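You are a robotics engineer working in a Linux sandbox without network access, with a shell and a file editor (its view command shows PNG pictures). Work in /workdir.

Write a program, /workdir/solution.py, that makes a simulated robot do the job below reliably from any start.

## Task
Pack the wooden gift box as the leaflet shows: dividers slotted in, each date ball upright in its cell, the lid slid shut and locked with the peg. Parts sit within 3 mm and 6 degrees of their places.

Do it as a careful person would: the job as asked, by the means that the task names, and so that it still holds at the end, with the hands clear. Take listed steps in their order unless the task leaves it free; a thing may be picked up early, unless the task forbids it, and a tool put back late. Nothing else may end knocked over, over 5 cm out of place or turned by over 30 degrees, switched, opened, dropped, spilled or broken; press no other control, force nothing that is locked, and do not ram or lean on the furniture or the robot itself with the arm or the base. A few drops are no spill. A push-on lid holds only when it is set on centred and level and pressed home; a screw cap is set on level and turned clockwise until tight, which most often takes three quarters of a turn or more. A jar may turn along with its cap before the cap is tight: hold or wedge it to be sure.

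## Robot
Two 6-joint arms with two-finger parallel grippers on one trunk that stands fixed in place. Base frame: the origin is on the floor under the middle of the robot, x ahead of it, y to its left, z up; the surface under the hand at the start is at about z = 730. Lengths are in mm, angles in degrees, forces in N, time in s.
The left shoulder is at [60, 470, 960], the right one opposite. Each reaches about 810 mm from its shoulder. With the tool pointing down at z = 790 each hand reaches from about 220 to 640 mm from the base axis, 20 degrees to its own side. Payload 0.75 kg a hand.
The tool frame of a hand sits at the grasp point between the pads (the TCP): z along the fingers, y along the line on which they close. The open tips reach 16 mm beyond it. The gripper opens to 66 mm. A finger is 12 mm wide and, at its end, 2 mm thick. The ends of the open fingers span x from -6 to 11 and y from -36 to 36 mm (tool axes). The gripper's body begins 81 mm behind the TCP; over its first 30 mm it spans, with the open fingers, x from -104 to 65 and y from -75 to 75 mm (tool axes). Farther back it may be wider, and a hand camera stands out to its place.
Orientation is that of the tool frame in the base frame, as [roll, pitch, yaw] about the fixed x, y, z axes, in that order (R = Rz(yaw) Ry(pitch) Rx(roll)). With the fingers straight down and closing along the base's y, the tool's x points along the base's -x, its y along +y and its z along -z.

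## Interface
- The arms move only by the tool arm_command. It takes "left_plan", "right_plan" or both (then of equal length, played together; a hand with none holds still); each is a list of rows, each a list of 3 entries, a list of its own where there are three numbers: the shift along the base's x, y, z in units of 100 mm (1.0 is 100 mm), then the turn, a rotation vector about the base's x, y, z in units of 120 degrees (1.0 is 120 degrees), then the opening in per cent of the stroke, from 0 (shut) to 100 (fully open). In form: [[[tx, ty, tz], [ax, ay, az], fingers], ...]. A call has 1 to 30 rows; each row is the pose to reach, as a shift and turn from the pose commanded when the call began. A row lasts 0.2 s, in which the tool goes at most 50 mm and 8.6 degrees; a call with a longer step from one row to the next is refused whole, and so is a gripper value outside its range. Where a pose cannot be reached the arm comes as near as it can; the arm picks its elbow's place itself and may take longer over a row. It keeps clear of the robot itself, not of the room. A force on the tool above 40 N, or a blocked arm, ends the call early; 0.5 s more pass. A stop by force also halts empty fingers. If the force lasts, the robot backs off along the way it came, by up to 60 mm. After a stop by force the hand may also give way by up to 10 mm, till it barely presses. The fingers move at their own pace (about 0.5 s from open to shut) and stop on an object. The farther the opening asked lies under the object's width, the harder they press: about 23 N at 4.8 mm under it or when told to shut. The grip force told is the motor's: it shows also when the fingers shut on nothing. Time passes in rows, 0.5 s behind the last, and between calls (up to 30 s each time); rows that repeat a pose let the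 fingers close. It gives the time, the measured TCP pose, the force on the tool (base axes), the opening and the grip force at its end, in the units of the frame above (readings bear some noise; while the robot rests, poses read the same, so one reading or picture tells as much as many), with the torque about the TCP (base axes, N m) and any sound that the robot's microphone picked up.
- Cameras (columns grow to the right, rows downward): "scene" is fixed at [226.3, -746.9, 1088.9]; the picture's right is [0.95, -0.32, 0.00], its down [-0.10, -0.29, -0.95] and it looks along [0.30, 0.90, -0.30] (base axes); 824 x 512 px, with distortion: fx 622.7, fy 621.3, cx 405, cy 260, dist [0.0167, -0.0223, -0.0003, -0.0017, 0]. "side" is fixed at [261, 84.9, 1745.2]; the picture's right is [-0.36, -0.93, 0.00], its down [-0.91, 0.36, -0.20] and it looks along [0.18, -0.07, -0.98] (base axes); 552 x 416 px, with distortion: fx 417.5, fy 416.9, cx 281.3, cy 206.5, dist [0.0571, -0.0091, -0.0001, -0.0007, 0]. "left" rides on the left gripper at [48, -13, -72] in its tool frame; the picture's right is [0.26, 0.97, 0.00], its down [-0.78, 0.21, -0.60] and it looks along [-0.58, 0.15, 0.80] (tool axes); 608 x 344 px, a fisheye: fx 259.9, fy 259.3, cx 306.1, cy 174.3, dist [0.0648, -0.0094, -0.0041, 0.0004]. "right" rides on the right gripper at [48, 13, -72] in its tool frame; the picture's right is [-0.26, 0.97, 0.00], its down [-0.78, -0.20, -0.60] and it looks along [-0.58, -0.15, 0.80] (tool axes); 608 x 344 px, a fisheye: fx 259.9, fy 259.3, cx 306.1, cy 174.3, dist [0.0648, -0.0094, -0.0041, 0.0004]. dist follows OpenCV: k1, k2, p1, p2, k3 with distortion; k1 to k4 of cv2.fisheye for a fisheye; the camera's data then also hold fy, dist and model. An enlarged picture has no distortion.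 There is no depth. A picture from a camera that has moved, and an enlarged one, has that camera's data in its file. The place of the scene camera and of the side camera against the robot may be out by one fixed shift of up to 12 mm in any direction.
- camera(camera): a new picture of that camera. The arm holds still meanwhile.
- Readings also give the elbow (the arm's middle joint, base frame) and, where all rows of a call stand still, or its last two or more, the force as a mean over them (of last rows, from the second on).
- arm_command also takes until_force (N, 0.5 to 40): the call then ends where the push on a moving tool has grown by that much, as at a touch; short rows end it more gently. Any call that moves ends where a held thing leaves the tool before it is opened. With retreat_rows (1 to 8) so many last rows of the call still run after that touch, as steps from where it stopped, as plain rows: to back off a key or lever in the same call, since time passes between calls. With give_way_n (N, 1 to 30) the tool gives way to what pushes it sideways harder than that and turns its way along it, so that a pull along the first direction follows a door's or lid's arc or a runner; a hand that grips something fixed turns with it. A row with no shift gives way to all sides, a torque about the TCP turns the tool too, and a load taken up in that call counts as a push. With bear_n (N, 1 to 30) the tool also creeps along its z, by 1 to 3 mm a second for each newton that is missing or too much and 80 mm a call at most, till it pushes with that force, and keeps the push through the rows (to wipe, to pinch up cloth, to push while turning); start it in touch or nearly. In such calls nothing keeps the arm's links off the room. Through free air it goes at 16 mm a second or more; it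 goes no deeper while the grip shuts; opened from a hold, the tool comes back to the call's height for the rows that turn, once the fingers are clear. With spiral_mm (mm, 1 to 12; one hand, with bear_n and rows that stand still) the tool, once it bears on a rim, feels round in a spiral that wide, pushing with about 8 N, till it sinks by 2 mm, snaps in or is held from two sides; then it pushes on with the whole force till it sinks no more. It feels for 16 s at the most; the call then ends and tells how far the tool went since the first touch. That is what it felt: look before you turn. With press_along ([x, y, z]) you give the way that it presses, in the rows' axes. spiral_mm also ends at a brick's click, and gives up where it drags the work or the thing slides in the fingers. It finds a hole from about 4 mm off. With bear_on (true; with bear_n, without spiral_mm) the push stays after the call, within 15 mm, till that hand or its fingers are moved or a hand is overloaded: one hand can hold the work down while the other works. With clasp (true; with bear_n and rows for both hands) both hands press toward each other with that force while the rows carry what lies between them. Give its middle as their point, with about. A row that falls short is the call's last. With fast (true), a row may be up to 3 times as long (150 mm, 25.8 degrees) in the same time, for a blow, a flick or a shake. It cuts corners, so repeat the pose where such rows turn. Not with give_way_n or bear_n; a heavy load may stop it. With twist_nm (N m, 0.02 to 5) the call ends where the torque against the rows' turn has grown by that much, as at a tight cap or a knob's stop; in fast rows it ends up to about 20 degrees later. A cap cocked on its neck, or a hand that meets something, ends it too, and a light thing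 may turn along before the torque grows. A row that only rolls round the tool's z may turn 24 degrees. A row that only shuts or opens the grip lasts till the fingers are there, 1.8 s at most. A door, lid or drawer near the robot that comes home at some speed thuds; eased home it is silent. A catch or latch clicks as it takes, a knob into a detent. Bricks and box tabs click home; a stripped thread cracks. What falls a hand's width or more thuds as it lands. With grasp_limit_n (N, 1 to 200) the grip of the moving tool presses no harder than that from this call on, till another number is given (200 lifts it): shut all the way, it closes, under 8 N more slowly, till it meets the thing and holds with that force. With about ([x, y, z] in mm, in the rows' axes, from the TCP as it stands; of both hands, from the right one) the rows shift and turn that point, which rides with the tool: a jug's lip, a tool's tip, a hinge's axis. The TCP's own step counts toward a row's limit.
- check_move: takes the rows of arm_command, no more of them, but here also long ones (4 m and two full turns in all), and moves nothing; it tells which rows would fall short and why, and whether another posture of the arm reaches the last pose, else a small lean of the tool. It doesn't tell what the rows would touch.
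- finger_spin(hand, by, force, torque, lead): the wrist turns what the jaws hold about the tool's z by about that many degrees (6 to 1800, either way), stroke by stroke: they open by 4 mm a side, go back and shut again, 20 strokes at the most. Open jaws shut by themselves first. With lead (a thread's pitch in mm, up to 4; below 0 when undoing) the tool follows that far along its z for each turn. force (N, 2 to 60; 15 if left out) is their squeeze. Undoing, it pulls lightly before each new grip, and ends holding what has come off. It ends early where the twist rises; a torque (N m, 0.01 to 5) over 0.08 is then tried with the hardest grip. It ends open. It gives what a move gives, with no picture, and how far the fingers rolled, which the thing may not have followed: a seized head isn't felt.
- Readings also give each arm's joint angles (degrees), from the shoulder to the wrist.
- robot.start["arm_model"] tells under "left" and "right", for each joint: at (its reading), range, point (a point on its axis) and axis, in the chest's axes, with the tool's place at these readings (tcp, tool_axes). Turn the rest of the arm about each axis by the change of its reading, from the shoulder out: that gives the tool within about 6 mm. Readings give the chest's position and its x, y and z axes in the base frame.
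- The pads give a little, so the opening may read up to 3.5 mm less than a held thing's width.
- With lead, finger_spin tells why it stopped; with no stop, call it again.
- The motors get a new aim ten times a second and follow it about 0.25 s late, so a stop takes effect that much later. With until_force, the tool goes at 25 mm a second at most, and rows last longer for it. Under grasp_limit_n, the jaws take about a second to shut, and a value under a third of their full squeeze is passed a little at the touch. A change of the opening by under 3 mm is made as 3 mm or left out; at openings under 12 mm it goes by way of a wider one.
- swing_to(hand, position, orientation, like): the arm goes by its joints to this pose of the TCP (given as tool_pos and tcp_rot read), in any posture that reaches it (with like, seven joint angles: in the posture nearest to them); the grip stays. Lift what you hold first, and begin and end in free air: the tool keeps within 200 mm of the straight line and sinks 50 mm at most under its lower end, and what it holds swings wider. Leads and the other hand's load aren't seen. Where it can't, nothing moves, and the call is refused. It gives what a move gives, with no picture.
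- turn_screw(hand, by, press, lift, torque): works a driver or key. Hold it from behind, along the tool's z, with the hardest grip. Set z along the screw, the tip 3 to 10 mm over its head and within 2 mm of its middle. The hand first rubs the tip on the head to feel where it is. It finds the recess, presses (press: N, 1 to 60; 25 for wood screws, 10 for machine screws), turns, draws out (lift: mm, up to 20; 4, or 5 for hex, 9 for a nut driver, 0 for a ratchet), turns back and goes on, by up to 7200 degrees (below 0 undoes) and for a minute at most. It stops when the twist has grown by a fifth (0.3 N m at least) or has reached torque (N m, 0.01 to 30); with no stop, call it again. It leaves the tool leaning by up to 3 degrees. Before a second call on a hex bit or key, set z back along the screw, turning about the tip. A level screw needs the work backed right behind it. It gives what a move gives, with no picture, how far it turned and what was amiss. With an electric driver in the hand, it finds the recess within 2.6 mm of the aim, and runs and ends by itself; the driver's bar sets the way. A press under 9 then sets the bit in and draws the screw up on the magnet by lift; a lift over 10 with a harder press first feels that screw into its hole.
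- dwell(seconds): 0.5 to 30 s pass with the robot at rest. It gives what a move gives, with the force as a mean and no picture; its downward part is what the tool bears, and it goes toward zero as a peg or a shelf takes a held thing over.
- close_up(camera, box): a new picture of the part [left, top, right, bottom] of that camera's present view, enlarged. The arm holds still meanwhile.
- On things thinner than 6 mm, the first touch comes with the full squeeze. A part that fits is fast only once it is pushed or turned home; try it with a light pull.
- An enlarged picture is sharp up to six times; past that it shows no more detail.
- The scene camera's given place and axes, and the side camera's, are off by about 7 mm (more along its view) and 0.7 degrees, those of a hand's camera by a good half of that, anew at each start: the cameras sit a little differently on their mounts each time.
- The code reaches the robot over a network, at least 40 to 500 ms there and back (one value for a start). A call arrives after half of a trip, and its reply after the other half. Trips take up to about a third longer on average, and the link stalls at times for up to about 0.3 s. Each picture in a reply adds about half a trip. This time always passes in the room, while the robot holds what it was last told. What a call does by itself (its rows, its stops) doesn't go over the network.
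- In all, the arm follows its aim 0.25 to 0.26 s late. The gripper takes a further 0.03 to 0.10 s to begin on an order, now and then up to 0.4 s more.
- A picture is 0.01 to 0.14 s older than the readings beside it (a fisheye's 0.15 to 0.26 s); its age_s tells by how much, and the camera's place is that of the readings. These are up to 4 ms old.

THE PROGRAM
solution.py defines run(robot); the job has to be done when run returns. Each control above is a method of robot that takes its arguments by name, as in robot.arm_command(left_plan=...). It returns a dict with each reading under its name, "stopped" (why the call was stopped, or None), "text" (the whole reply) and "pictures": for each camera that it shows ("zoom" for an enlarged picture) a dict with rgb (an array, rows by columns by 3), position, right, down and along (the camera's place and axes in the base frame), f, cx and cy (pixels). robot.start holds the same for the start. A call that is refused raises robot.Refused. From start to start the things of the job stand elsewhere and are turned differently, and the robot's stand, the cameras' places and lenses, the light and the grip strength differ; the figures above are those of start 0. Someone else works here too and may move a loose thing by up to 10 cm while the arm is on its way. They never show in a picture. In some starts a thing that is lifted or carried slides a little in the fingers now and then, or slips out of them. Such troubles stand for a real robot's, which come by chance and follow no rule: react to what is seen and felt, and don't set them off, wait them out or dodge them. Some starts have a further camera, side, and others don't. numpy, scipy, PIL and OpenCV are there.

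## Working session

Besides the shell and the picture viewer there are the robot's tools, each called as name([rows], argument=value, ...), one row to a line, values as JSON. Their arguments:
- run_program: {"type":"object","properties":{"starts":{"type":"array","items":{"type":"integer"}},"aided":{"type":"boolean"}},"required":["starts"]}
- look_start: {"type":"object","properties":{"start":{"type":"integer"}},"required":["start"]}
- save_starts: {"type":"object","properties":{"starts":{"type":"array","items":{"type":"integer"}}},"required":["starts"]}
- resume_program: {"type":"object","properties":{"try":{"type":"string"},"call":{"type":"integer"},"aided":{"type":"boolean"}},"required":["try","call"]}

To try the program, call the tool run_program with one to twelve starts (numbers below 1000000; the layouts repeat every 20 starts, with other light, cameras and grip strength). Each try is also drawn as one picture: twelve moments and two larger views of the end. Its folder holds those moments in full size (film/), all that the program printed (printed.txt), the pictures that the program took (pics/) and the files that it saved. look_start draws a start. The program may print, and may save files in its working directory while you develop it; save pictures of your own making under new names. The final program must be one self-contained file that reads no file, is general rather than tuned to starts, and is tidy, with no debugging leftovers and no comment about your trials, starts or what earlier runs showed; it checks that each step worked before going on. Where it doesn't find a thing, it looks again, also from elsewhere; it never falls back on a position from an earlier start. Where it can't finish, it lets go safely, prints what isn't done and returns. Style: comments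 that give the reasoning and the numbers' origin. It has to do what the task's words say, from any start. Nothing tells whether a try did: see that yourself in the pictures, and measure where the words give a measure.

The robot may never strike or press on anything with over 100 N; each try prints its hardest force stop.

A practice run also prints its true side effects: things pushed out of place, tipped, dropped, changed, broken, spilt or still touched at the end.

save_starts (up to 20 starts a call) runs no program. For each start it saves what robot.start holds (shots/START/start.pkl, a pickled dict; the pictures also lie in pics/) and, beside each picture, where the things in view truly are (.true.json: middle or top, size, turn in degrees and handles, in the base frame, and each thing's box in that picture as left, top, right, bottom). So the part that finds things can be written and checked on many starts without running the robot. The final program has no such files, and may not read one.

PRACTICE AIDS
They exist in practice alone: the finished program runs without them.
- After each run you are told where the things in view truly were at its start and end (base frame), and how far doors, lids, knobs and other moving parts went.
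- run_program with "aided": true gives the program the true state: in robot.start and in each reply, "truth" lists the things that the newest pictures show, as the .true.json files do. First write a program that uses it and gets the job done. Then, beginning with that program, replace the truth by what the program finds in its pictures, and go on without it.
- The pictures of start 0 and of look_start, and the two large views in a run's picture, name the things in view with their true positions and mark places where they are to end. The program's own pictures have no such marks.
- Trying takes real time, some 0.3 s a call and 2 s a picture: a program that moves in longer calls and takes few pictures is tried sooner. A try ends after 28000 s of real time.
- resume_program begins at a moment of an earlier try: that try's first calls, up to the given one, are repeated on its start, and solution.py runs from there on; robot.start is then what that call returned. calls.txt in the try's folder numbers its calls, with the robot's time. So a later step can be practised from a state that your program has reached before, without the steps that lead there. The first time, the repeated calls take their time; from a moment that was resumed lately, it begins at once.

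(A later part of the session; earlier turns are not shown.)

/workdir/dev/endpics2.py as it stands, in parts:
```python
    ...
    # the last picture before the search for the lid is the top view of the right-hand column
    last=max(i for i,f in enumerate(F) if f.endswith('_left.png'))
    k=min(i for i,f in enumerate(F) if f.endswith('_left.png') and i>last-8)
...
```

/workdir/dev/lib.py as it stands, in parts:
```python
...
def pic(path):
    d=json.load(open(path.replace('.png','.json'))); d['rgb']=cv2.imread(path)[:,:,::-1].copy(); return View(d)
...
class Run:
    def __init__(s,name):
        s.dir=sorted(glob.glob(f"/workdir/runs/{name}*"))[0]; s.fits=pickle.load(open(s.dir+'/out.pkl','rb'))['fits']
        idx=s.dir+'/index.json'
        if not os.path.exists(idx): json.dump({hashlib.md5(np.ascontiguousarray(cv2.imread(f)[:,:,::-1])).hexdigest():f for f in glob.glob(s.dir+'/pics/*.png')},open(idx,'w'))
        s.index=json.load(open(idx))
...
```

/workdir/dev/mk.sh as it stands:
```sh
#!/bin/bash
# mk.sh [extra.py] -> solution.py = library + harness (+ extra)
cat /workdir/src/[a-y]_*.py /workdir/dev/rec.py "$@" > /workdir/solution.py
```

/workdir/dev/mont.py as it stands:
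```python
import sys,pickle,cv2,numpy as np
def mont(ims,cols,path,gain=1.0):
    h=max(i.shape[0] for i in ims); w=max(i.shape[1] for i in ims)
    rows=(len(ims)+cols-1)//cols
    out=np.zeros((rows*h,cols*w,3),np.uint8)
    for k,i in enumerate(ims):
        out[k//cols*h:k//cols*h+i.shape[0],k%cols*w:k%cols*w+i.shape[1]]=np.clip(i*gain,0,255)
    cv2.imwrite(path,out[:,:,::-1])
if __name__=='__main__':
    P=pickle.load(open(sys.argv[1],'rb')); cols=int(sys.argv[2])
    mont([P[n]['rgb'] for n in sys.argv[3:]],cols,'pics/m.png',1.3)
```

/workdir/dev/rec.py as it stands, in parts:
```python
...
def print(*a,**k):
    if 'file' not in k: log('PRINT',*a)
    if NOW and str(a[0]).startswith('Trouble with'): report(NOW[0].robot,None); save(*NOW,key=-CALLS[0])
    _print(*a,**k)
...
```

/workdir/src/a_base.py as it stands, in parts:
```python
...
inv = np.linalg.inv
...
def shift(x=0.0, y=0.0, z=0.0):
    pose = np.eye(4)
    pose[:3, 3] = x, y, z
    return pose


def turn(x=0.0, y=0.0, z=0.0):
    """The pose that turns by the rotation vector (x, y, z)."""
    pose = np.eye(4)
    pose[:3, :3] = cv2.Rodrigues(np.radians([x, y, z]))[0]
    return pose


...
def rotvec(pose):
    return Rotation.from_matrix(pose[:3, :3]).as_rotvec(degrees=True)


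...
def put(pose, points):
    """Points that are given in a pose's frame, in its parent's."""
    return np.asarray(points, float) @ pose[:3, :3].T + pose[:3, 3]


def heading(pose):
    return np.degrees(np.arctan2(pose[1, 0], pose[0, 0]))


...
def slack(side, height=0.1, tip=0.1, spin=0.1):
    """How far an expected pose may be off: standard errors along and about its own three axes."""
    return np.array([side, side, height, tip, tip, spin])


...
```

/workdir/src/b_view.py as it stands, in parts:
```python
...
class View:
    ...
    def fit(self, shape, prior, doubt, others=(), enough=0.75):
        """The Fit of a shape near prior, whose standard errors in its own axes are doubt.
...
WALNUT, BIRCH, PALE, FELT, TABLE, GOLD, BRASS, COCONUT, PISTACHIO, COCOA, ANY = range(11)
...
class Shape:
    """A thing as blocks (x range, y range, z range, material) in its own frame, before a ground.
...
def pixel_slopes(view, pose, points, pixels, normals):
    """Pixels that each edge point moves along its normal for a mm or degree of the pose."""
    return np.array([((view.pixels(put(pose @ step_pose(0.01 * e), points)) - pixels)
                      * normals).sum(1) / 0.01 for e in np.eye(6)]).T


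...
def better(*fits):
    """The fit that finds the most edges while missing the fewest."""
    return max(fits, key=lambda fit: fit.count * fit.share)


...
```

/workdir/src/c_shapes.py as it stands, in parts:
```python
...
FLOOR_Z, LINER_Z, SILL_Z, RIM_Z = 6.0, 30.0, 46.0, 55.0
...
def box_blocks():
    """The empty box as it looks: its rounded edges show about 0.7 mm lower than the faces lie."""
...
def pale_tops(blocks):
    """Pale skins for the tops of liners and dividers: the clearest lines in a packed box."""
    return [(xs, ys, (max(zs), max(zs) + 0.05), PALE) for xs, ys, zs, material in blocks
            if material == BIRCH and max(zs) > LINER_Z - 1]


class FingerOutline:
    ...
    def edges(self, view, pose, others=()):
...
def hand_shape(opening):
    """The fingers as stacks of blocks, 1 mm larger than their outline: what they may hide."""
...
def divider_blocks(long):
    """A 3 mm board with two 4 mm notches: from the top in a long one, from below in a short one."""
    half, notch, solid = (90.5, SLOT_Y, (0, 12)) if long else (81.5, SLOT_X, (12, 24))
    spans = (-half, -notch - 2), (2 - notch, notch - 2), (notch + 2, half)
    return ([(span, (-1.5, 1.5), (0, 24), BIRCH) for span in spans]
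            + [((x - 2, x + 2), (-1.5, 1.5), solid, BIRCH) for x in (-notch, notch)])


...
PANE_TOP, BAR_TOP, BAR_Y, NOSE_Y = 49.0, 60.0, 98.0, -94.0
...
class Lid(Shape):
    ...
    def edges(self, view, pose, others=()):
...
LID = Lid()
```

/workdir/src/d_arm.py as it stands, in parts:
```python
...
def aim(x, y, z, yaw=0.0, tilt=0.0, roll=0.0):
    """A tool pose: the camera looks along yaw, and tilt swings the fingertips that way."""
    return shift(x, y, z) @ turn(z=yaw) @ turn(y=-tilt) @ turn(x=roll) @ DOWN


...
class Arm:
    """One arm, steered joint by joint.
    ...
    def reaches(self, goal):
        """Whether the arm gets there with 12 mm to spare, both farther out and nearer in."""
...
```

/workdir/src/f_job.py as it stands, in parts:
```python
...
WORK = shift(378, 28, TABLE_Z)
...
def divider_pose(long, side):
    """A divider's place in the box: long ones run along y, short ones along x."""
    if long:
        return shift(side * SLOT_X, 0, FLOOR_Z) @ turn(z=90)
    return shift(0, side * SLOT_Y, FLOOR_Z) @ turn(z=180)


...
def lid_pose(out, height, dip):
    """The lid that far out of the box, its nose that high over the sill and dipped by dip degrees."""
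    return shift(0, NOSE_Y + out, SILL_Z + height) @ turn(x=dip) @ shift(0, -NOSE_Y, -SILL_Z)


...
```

View /workdir/pics/m.png

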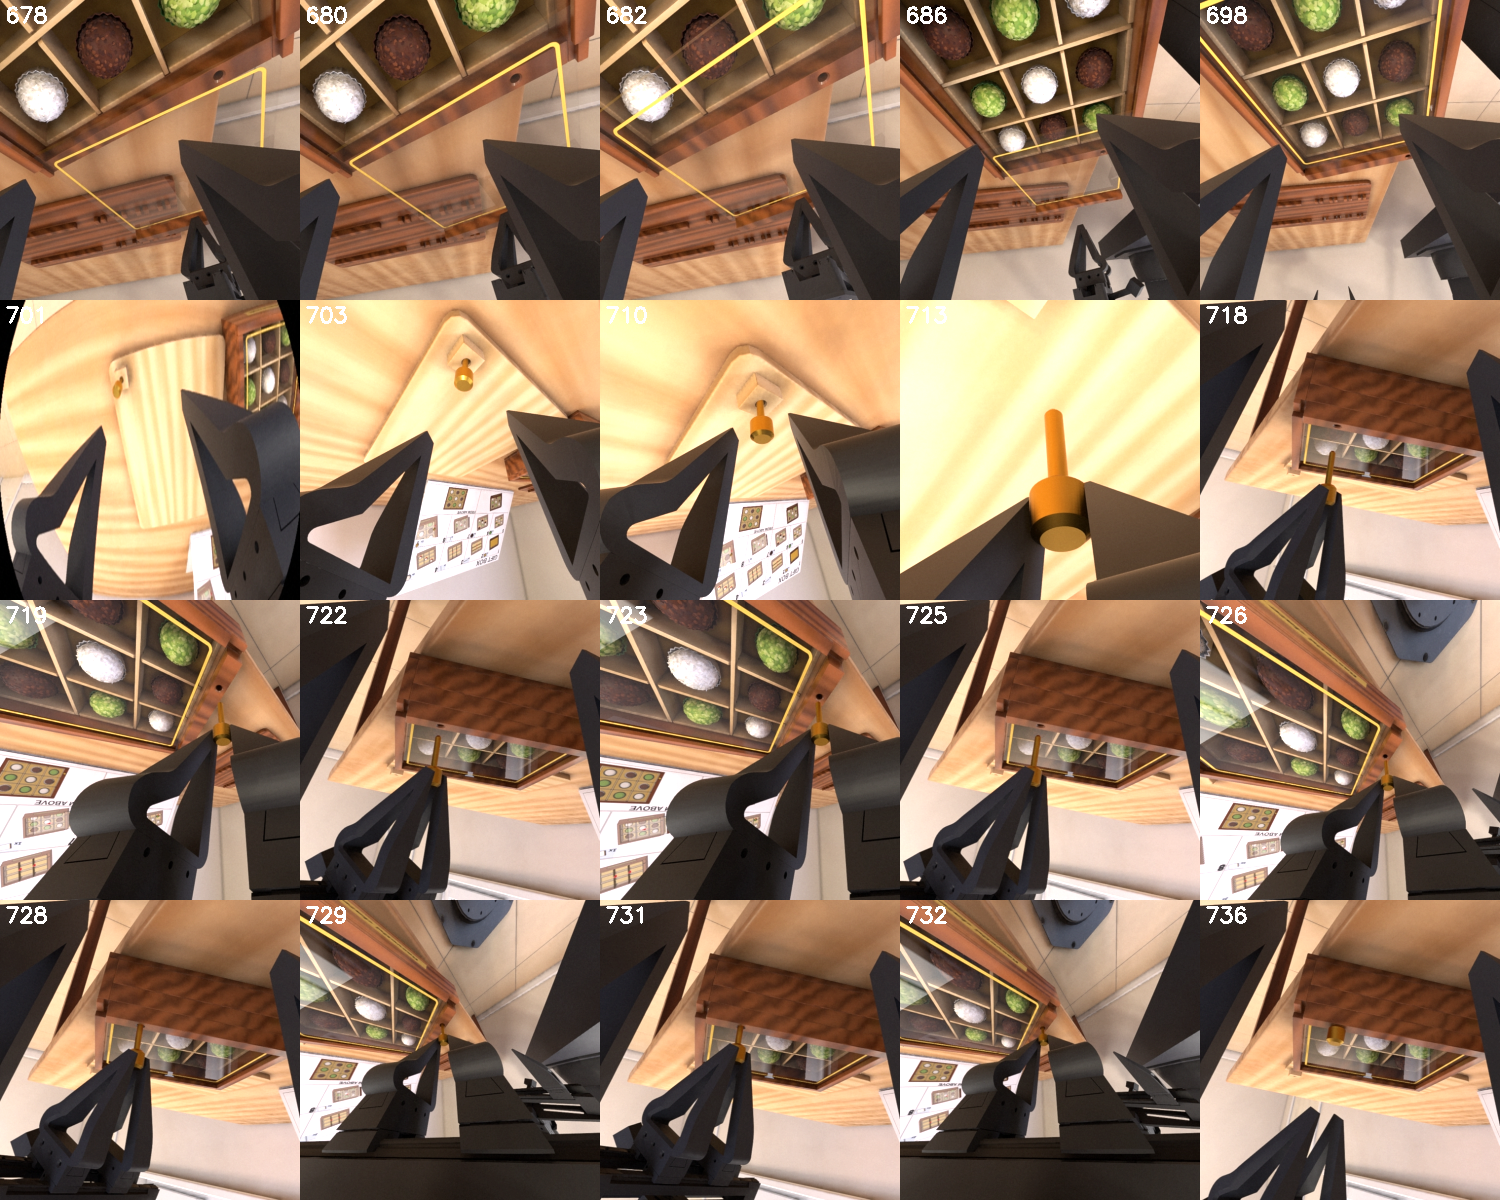

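```bash
cd /workdir/dev && cat > i6.py <<'E'
from lib import *
d='/workdir/runs/062_start156'
F=sorted(glob.glob(d+'/pics/*.png'),key=lambda f:int(os.path.basename(f).split('_')[0]))
k=max(i for i,f in enumerate(F) if f.endswith('_left.png')); F=[f for f in F[k+1:] if int(os.path.basename(f)[:3])<=682]
blocks=box_blocks(); blocks+=pale_tops(blocks)
for long,side in ((True,1),(True,-1),(False,-1),(False,1)):
    home=divider_pose(long,side); corners=(put(home,np.array(b[:3]).T).round(3) for b in divider_blocks(long))
    bl=[(*np.minimum(p,(np.inf,np.inf,LINER_Z-.4)).T,BIRCH) for p in corners]; blocks+=bl+pale_tops(bl)
S=Shape('box',blocks); box=shift(382,24,730); lid=lid_pose(215,15,0); ims=[]
for n,f in enumerate(F):
    v=pic(f); fit=better(*(v.fit(S,box,slack(w,w,w/4,w/3)) for w in ((5,12) if n==0 else (2,5)))); box=fit.pose
    g=better(*(v.fit(LID,box@lid@shift(y=dy),[3,4,3,1,1,1],[(S,box)]) for dy in (0,-12,-24,-36))); lid=inv(box)@g.pose
    print(os.path.basename(f)[:3],'box %.2f'%fit.share,box[:2,3].round(1),'%.1f'%heading(box),'lid %.2f'%g.share,'nose',(put(lid,(0,NOSE_Y,SILL_Z))-(0,NOSE_Y,SILL_Z)).round(1),'rot',rotvec(lid).round(1))
    im=cv2.resize(np.clip(v.rgb*1.3,0,255).astype(np.uint8),(370,370),interpolation=cv2.INTER_AREA); cv2.putText(im,os.path.basename(f)[:3],(5,22),0,.7,(255,255,255),2); ims.append(im)
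sel=[ims[i] for i in np.linspace(1,len(ims)-2,8).astype(int)]
cv2.imwrite('/workdir/pics/m.png',np.vstack([np.hstack(sel[:4]),np.hstack(sel[4:])])[:,:,::-1])
E
python3 i6.py
```

```text
641 box 0.80 [390.9  28.2] 1.5 lid 0.84 nose [  2.9 217.   18.8] rot [-0.2 -1.3  0.1]
643 box 0.81 [390.9  28.3] 1.5 lid 0.87 nose [ -4.3 189.2  10.4] rot [ 1.2 -0.3 -0.5]
645 box 0.80 [391.1  28.1] 1.5 lid 0.87 nose [ -3.7 188.5  12. ] rot [ 0.8 -0.4 -0.5]
647 box 0.81 [391.   28.1] 1.5 lid 0.88 nose [ -2.9 189.1  12.6] rot [ 0.7 -0.5 -0.6]
649 box 0.81 [391.1  28.2] 1.5 lid 0.89 nose [ -2.3 189.   12.1] rot [ 0.9 -0.7 -0.5]
651 box 0.81 [391.   28.1] 1.5 lid 0.86 nose [ -2.2 187.9  11.8] rot [ 0.7 -0.3 -0.3]
653 box 0.80 [390.9  28.2] 1.5 lid 0.88 nose [ -4.  188.5  11. ] rot [ 1.1 -0.  -0.5]
655 box 0.81 [390.9  28.2] 1.5 lid 0.94 nose [ -2.5 187.8   3. ] rot [ 0.8  0.  -0.4]
657 box 0.82 [391.   28.2] 1.5 lid 0.95 nose [ -2.7 187.6   3.3] rot [ 0.9  0.1 -0.4]
659 box 0.82 [391.   28.2] 1.5 lid 0.92 nose [ -4.9 185.8   3.7] rot [ 0.9  0.1 -0.9]
662 box 0.82 [391.   28.2] 1.5 lid 0.95 nose [ -3.4 185.4   4.1] rot [ 0.8  0.1 -0.5]
664 box 0.81 [390.9  28.2] 1.5 lid 0.95 nose [ -3.9 186.5   3.5] rot [ 1.2  0.4 -0.4]
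666 box 0.80 [390.   17.3] 5.3 lid 0.85 nose [ -4.3 175.3   3.3] rot [ 0.3 -0.4 -6.5]
668 box 0.84 [391.3   6.5] 8.5 lid 0.81 nose [ -1.  180.7   1.3] rot [ 1.4 -0.1 -4.6]
670 box 0.84 [394.    1.4] 10.1 lid 0.79 nose [ -3.6 179.1   1.7] rot [ 0.3  0.8 -3.4]
672 box 0.83 [395.   -7.3] 11.9 lid 0.80 nose [ -3.5 178.3   2. ] rot [ 0.4  0.8 -3.7]
674 box 0.83 [396.5 -15.2] 14.0 lid 0.79 nose [ -1.  178.9   1.2] rot [ 0.3  1.2 -3.3]
676 box 0.82 [399.1 -24.8] 16.2 lid 0.78 nose [ -0.9 178.9   1.3] rot [ 0.1  1.1 -3.3]
678 box 0.87 [402.7 -33.6] 18.4 lid 0.76 nose [ -0.8 179.1   0.6] rot [ 0.   0.9 -3.1]
680 box 0.84 [405.9 -33.5] 17.7 lid 0.75 nose [  0.5 169.2  -0.6] rot [ 0.9 -0.2  2.1]
682 box 0.83 [406.4 -33.9] 17.6 lid 0.70 nose [  0.5 133.2  -0.3] rot [-0.  -0.1  0.8]
```

View /workdir/pics/m.png

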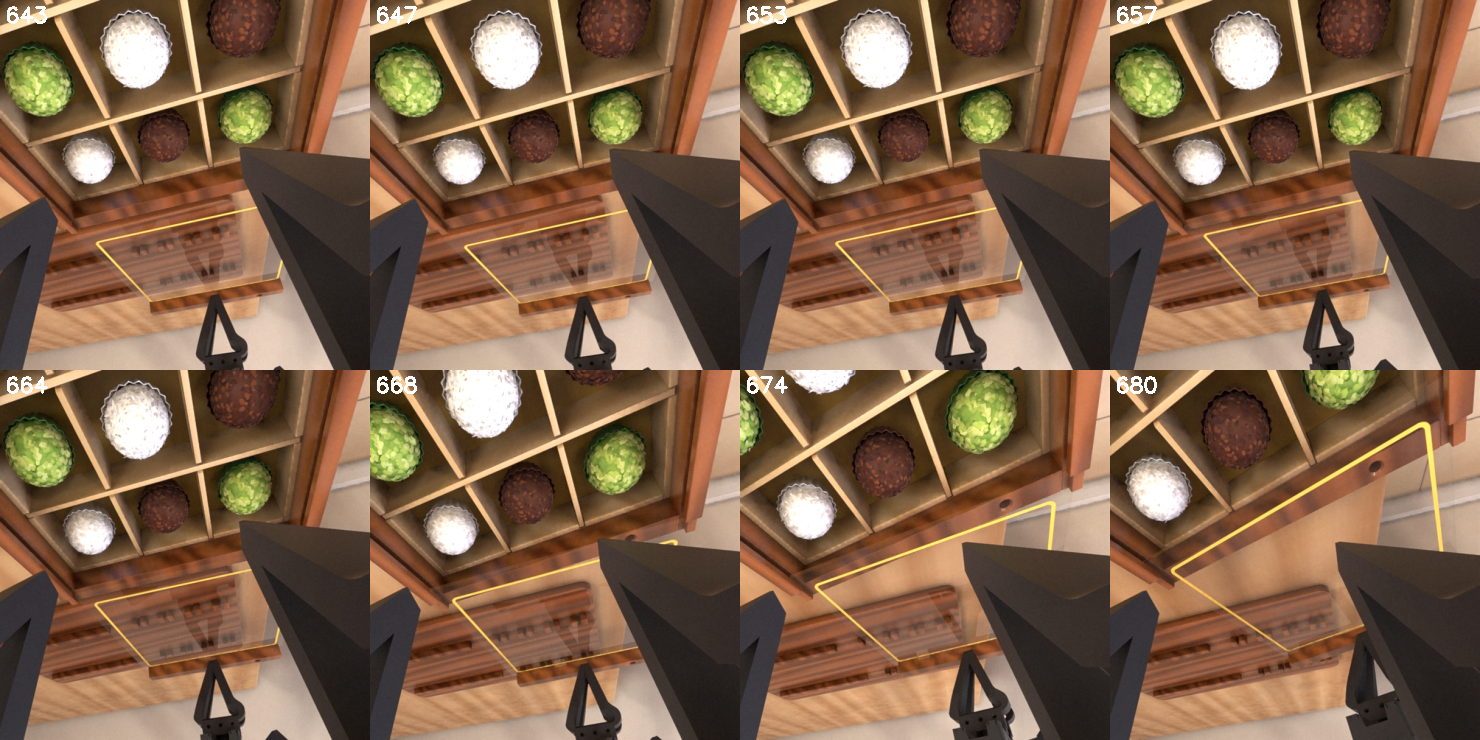

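```bash
cd /workdir && dev/mk.sh; cat > dev/i7.py <<'E'
from lib import *
# the lid's nose as each logged run measured it, and as a wide re-fit of the same picture does
for name in sys.argv[1:]:
    R=Run(name); box=None; print(name)
    for k,d in enumerate(R.fits):
        if 'measure' not in d['by']: continue
        if d['shape'][0]!='Lid': box=d['fit']; continue
        nose=lambda p:(put(inv(box)@p,(0,NOSE_Y,SILL_Z))-(0,NOSE_Y,SILL_Z)).round(1)
        v=R[k]; g=better(*(v.fit(LID,d['prior']@shift(x),[3,4,3,1,1,1],v.others,enough=.95) for x in (0,-4,4)))
        print(' #%d %.2f %d'%(k,d['share'],d['count']),nose(d['fit']),rotvec(inv(box)@d['fit']).round(1),'| %.2f %d'%(g.share,g.count),nose(g.pose),rotvec(inv(box)@g.pose).round(1),'sd',g.spread[:3].round(1),'box',box[:2,3].round())
E
```

```text
(no output)
```

run_program(starts=[156], aided=true)

```text
start 156: the program ran to its end; ended at 1107 s after 625 calls; force stops 0; side effects: none; picture: runs/063_start156/film.png
truly, at the start (base frame, mm): wooden gift box middle [509.0, 62.0, 757.0], turned -96.0 degrees; long divider middle [412.0, 311.0, 752.0], turned -88.0 degrees; short divider middle [348.0, 308.0, 752.0], turned -88.0 degrees; long divider middle [444.0, 312.0, 752.0], turned -88.0 degrees; short divider middle [380.0, 309.0, 752.0], turned -88.0 degrees; coconut date ball middle [436.0, -146.0, 756.0], turned -92.0 degrees; coconut date ball middle [433.0, -216.0, 756.0], turned -92.0 degrees; coconut date ball middle [431.0, -286.0, 756.0], turned -92.0 degrees; pistachio date ball middle [511.0, -148.0, 756.0], turned -92.0 degrees; pistachio date ball middle [508.0, -218.0, 756.0], turned -92.0 degrees; pistachio date ball middle [506.0, -288.0, 756.0], turned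 -92.0 degrees; cocoa date ball middle [586.0, -151.0, 756.0], turned -92.0 degrees; cocoa date ball middle [583.0, -221.0, 756.0], turned -92.0 degrees; cocoa date ball middle [581.0, -291.0, 756.0], turned -92.0 degrees; sliding window lid middle [563.0, 318.0, 757.0], turned -88.0 degrees; brass peg middle [365.0, -298.0, 760.0], turned -92.0 degrees
truly, at the end (base frame, mm): wooden gift box middle [378.0, 23.0, 757.0], turned -90.0 degrees; long divider middle [351.0, 21.0, 748.0], turned -90.0 degrees; short divider middle [377.0, -8.0, 748.0], turned 0.0 degrees; long divider middle [404.0, 21.0, 748.0], turned -90.0 degrees; short divider middle [378.0, 50.0, 748.0], turned 0.0 degrees; coconut date ball middle [325.0, -37.0, 752.0], turned -94.0 degrees; coconut date ball middle [377.0, 21.0, 752.0], turned -127.0 degrees; coconut date ball middle [431.0, 80.0, 752.0], turned -113.0 degrees; pistachio date ball middle [431.0, 21.0, 752.0], turned -128.0 degrees; pistachio date ball middle [377.0, -37.0, 752.0], turned -32.0 degrees; pistachio date ball middle [324.0, 80.0, 752.0], turned -104.0 degrees; cocoa date ball middle [378.0, 80.0, 752.0], turned -93.0 degrees; cocoa date ball middle [326.0, 20.0, 752.0], turned -117.0 degrees; cocoa date ball middle [431.0, -37.0, 752.0], turned -151.0 degrees; sliding window lid middle [378.0, 26.0, 783.0], turned -90.0 degrees; brass peg middle [325.0, 119.0, 784.0], turned -96.0 degrees
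```

```bash
cd /workdir/dev && python3 i7.py 063_start156 060_start130
```

```text
063_start156
 #427 0.88 469 [  4.4 215.5  18.8] [-1.3 -1.8  0.3] | 0.89 472 [  4.4 215.6  18.8] [-1.3 -1.8  0.3] sd [0.2 0.6 0.2] box [371.  26.]
 #429 0.92 457 [  1.5 193.    6.6] [ 1.8 -0.1  0.1] | 0.92 456 [  1.5 192.9   6.6] [ 1.8 -0.1  0.1] sd [0.9 2.4 1.1] box [370.  25.]
 #431 0.92 453 [  1.  194.1   6.6] [1.8 0.1 0. ] | 0.91 456 [  1.7 195.4   5.8] [1.9 0.2 0.1] sd [0.9 2.4 1.1] box [370.  25.]
 #433 0.93 458 [ -0.7 195.    6.2] [ 1.9  0.6 -0.1] | 0.93 462 [  0.8 197.7   4.5] [2.2 0.7 0.1] sd [0.9 2.4 1.1] box [370.  25.]
 #435 0.96 473 [  1.2 193.6  -0.1] [1.4 0.  0.2] | 0.96 477 [  1.9 194.9  -1. ] [1.5 0.1 0.3] sd [0.9 2.3 1.1] box [369.  25.]
 #437 0.96 473 [  0.6 194.6  -1. ] [1.7 0.2 0.2] | 0.96 475 [  1.8 196.8  -2.5] [2.  0.3 0.4] sd [0.9 2.3 1.2] box [369.  24.]
 #439 0.95 461 [  0.4 169.7  -0.6] [1.2 0.  0.1] | 0.95 464 [  0.7 170.1  -0.9] [1.2 0.1 0.2] sd [0.8 2.  1.1] box [369.  24.]
 #441 0.82 393 [ -0.2 135.5   0.4] [0.1 0.2 0.3] | 0.82 395 [ -0.3 135.5   0.4] [0.1 0.2 0.3] sd [0.1 0.2 0.1] box [369.  24.]
060_start130
 #464 0.81 544 [  2.4 214.2  16. ] [ 0.5 -0.6  0.2] | 0.82 544 [  2.5 214.1  16. ] [ 0.5 -0.6  0.2] sd [0.1 0.2 0.1] box [376.  30.]
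 #466 0.84 519 [ -1.4 193.7   7.1] [ 1.8 -0.  -0.3] | 0.84 519 [ -1.4 193.7   7.1] [ 1.8 -0.  -0.3] sd [0.1 0.3 0.1] box [376.  29.]
 #468 0.85 531 [  0.5 194.1   8.3] [1.5 0.1 0.1] | 0.85 531 [  0.5 194.1   8.3] [1.5 0.1 0.1] sd [0.1 0.3 0.1] box [375.  29.]
 #470 0.89 550 [ -0.3 194.7  -0.2] [1.1 0.1 0.2] | 0.90 555 [ -0.2 194.7  -0.3] [1.1 0.1 0.3] sd [0.1 0.3 0.1] box [375.  29.]
 #472 0.89 518 [  0.3 168.7   0.7] [ 0.9  0.1 -0.1] | 0.89 518 [  0.3 168.7   0.7] [ 0.9  0.1 -0.2] sd [0.1 0.3 0.1] box [375.  29.]
 #474 0.81 403 [ -0.5 135.3   1.1] [ 0.1  0.1 -0. ] | 0.81 404 [ -0.5 135.3   1. ] [ 0.1  0.1 -0. ] sd [0.1 0.4 0.2] box [375.  29.]
```

```bash
cd /workdir/dev && cat > i8.py <<'E'
from lib import *
s=pickle.load(open('/workdir/shots/16/start.pkl','rb'))
class Rb: start=s
A=Arm(Rb,'right'); R=Run('063_start156'); v=R[435]; v.blind[:]=0; S=[o for o in v.others if o[0].name=='box'][0][0]
rng=np.random.default_rng(0); E=[np.array(e)*7 for e in itertools.product((-1,1),repeat=3)]
c0=v.centre.copy(); 
def spread(spot,opening,e,lid):
    cam=spot@shift(*e)@A.eye; b=inv(cam)
    c=put(b,(0,BAR_Y,SILL_Z)); v.centre=np.array([303.5,303.5])-c[:2]/c[2]*v.focal
    P,px,n,_=LID.edges(v,b@lid,[(S,b),(hand_shape(opening),b@spot)])
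    J=pixel_slopes(v,b@lid,P,px,n); C=inv(J.T@J+np.eye(6)/9)
    sd=np.sqrt(np.diag(C)); return max(sd[0],sd[2],sd[1]/3),sd[5]
out=[]
for opening,x,y,z,yaw,tilt in itertools.product((66,0),(0,25),(-10,15),(130,150),(90,),(25,32,39)):
    spot=aim(x,y,z,yaw,tilt)
    ok=all(A.reaches(WORK@shift(dx,11)@turn(z=a)@spot) for dx,a in ((16,-5),(16,5),(-16,5)))
    if not ok: continue
    r=np.array([spread(spot,opening,e,lid_pose(*p)) for e in E for p in ((194,-1,1.5),(194,7,1.5))])
    out.append((r[:,0].max(),np.median(r[:,0]),r[:,1].max(),opening,x,y,z,yaw,tilt))
for o in sorted(out): print('%.2f %.2f %.2f'%o[:3],o[3:])
print(v.focal,v.width)
E
python3 i8.py
```

```text
0.08 0.06 0.05 (66, 25, 15, 150, 90, 39)
0.09 0.06 0.06 (66, 0, 15, 150, 90, 39)
0.14 0.07 0.06 (66, 25, -10, 150, 90, 39)
0.16 0.06 0.06 (66, 25, 15, 130, 90, 39)
0.19 0.08 0.05 (66, 25, 15, 150, 90, 32)
0.29 0.06 0.07 (66, 0, 15, 130, 90, 39)
0.30 0.08 0.07 (66, 0, -10, 150, 90, 32)
0.32 0.07 0.07 (66, 0, 15, 130, 90, 32)
0.33 0.07 0.06 (66, 0, 15, 150, 90, 32)
0.35 0.14 0.07 (66, 0, 15, 130, 90, 25)
0.35 0.09 0.07 (66, 0, 15, 150, 90, 25)
0.36 0.07 0.08 (66, 0, -10, 130, 90, 39)
0.37 0.08 0.17 (0, 0, 15, 150, 90, 39)
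0.38 0.12 0.08 (66, 0, -10, 130, 90, 32)
0.39 0.07 0.07 (66, 0, -10, 150, 90, 39)
0.40 0.09 0.19 (0, 25, 15, 150, 90, 39)
0.41 0.11 0.08 (66, 0, -10, 130, 90, 25)
0.45 0.13 0.08 (66, 0, -10, 150, 90, 25)
0.56 0.11 0.09 (66, 25, 15, 130, 90, 32)
0.59 0.15 0.09 (66, 25, 15, 130, 90, 25)
0.64 0.10 0.09 (66, 25, -10, 130, 90, 39)
0.67 0.11 0.08 (66, 25, 15, 150, 90, 25)
0.68 0.13 0.09 (66, 25, -10, 130, 90, 32)
0.72 0.24 0.09 (66, 25, -10, 130, 90, 25)
0.75 0.11 0.09 (66, 25, -10, 150, 90, 32)
0.79 0.16 0.09 (66, 25, -10, 150, 90, 25)
0.92 0.12 0.41 (0, 0, -10, 150, 90, 39)
1.08 0.13 0.48 (0, 25, -10, 150, 90, 39)
1.09 0.11 0.48 (0, 0, 15, 130, 90, 39)
1.10 0.13 0.50 (0, 25, 15, 130, 90, 39)
1.19 0.18 0.38 (0, 25, 15, 150, 90, 32)
1.26 0.15 0.48 (0, 0, 15, 150, 90, 32)
2.26 0.42 0.88 (0, 25, 15, 130, 90, 32)
2.41 0.32 1.13 (0, 25, -10, 130, 90, 39)
2.52 0.51 1.06 (0, 25, 15, 150, 90, 25)
2.64 0.46 1.45 (0, 25, -10, 150, 90, 32)
3.00 0.21 3.00 (0, 0, -10, 130, 90, 39)
3.00 0.44 3.00 (0, 0, 15, 130, 90, 32)
3.00 0.53 3.00 (0, 0, -10, 150, 90, 32)
3.00 0.60 3.00 (0, 0, 15, 150, 90, 25)
3.00 0.62 3.00 (0, 25, 15, 130, 90, 25)
3.00 0.62 3.00 (0, 25, -10, 130, 90, 32)
3.00 0.77 3.00 (0, 25, -10, 150, 90, 25)
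3.00 0.80 3.00 (0, 25, -10, 130, 90, 25)
3.00 0.86 3.00 (0, 0, -10, 130, 90, 32)
3.00 1.15 3.00 (0, 0, 15, 130, 90, 25)
3.00 1.27 3.00 (0, 0, -10, 130, 90, 25)
3.00 1.32 3.00 (0, 0, -10, 150, 90, 25)
[500.4 500.4] 608
```

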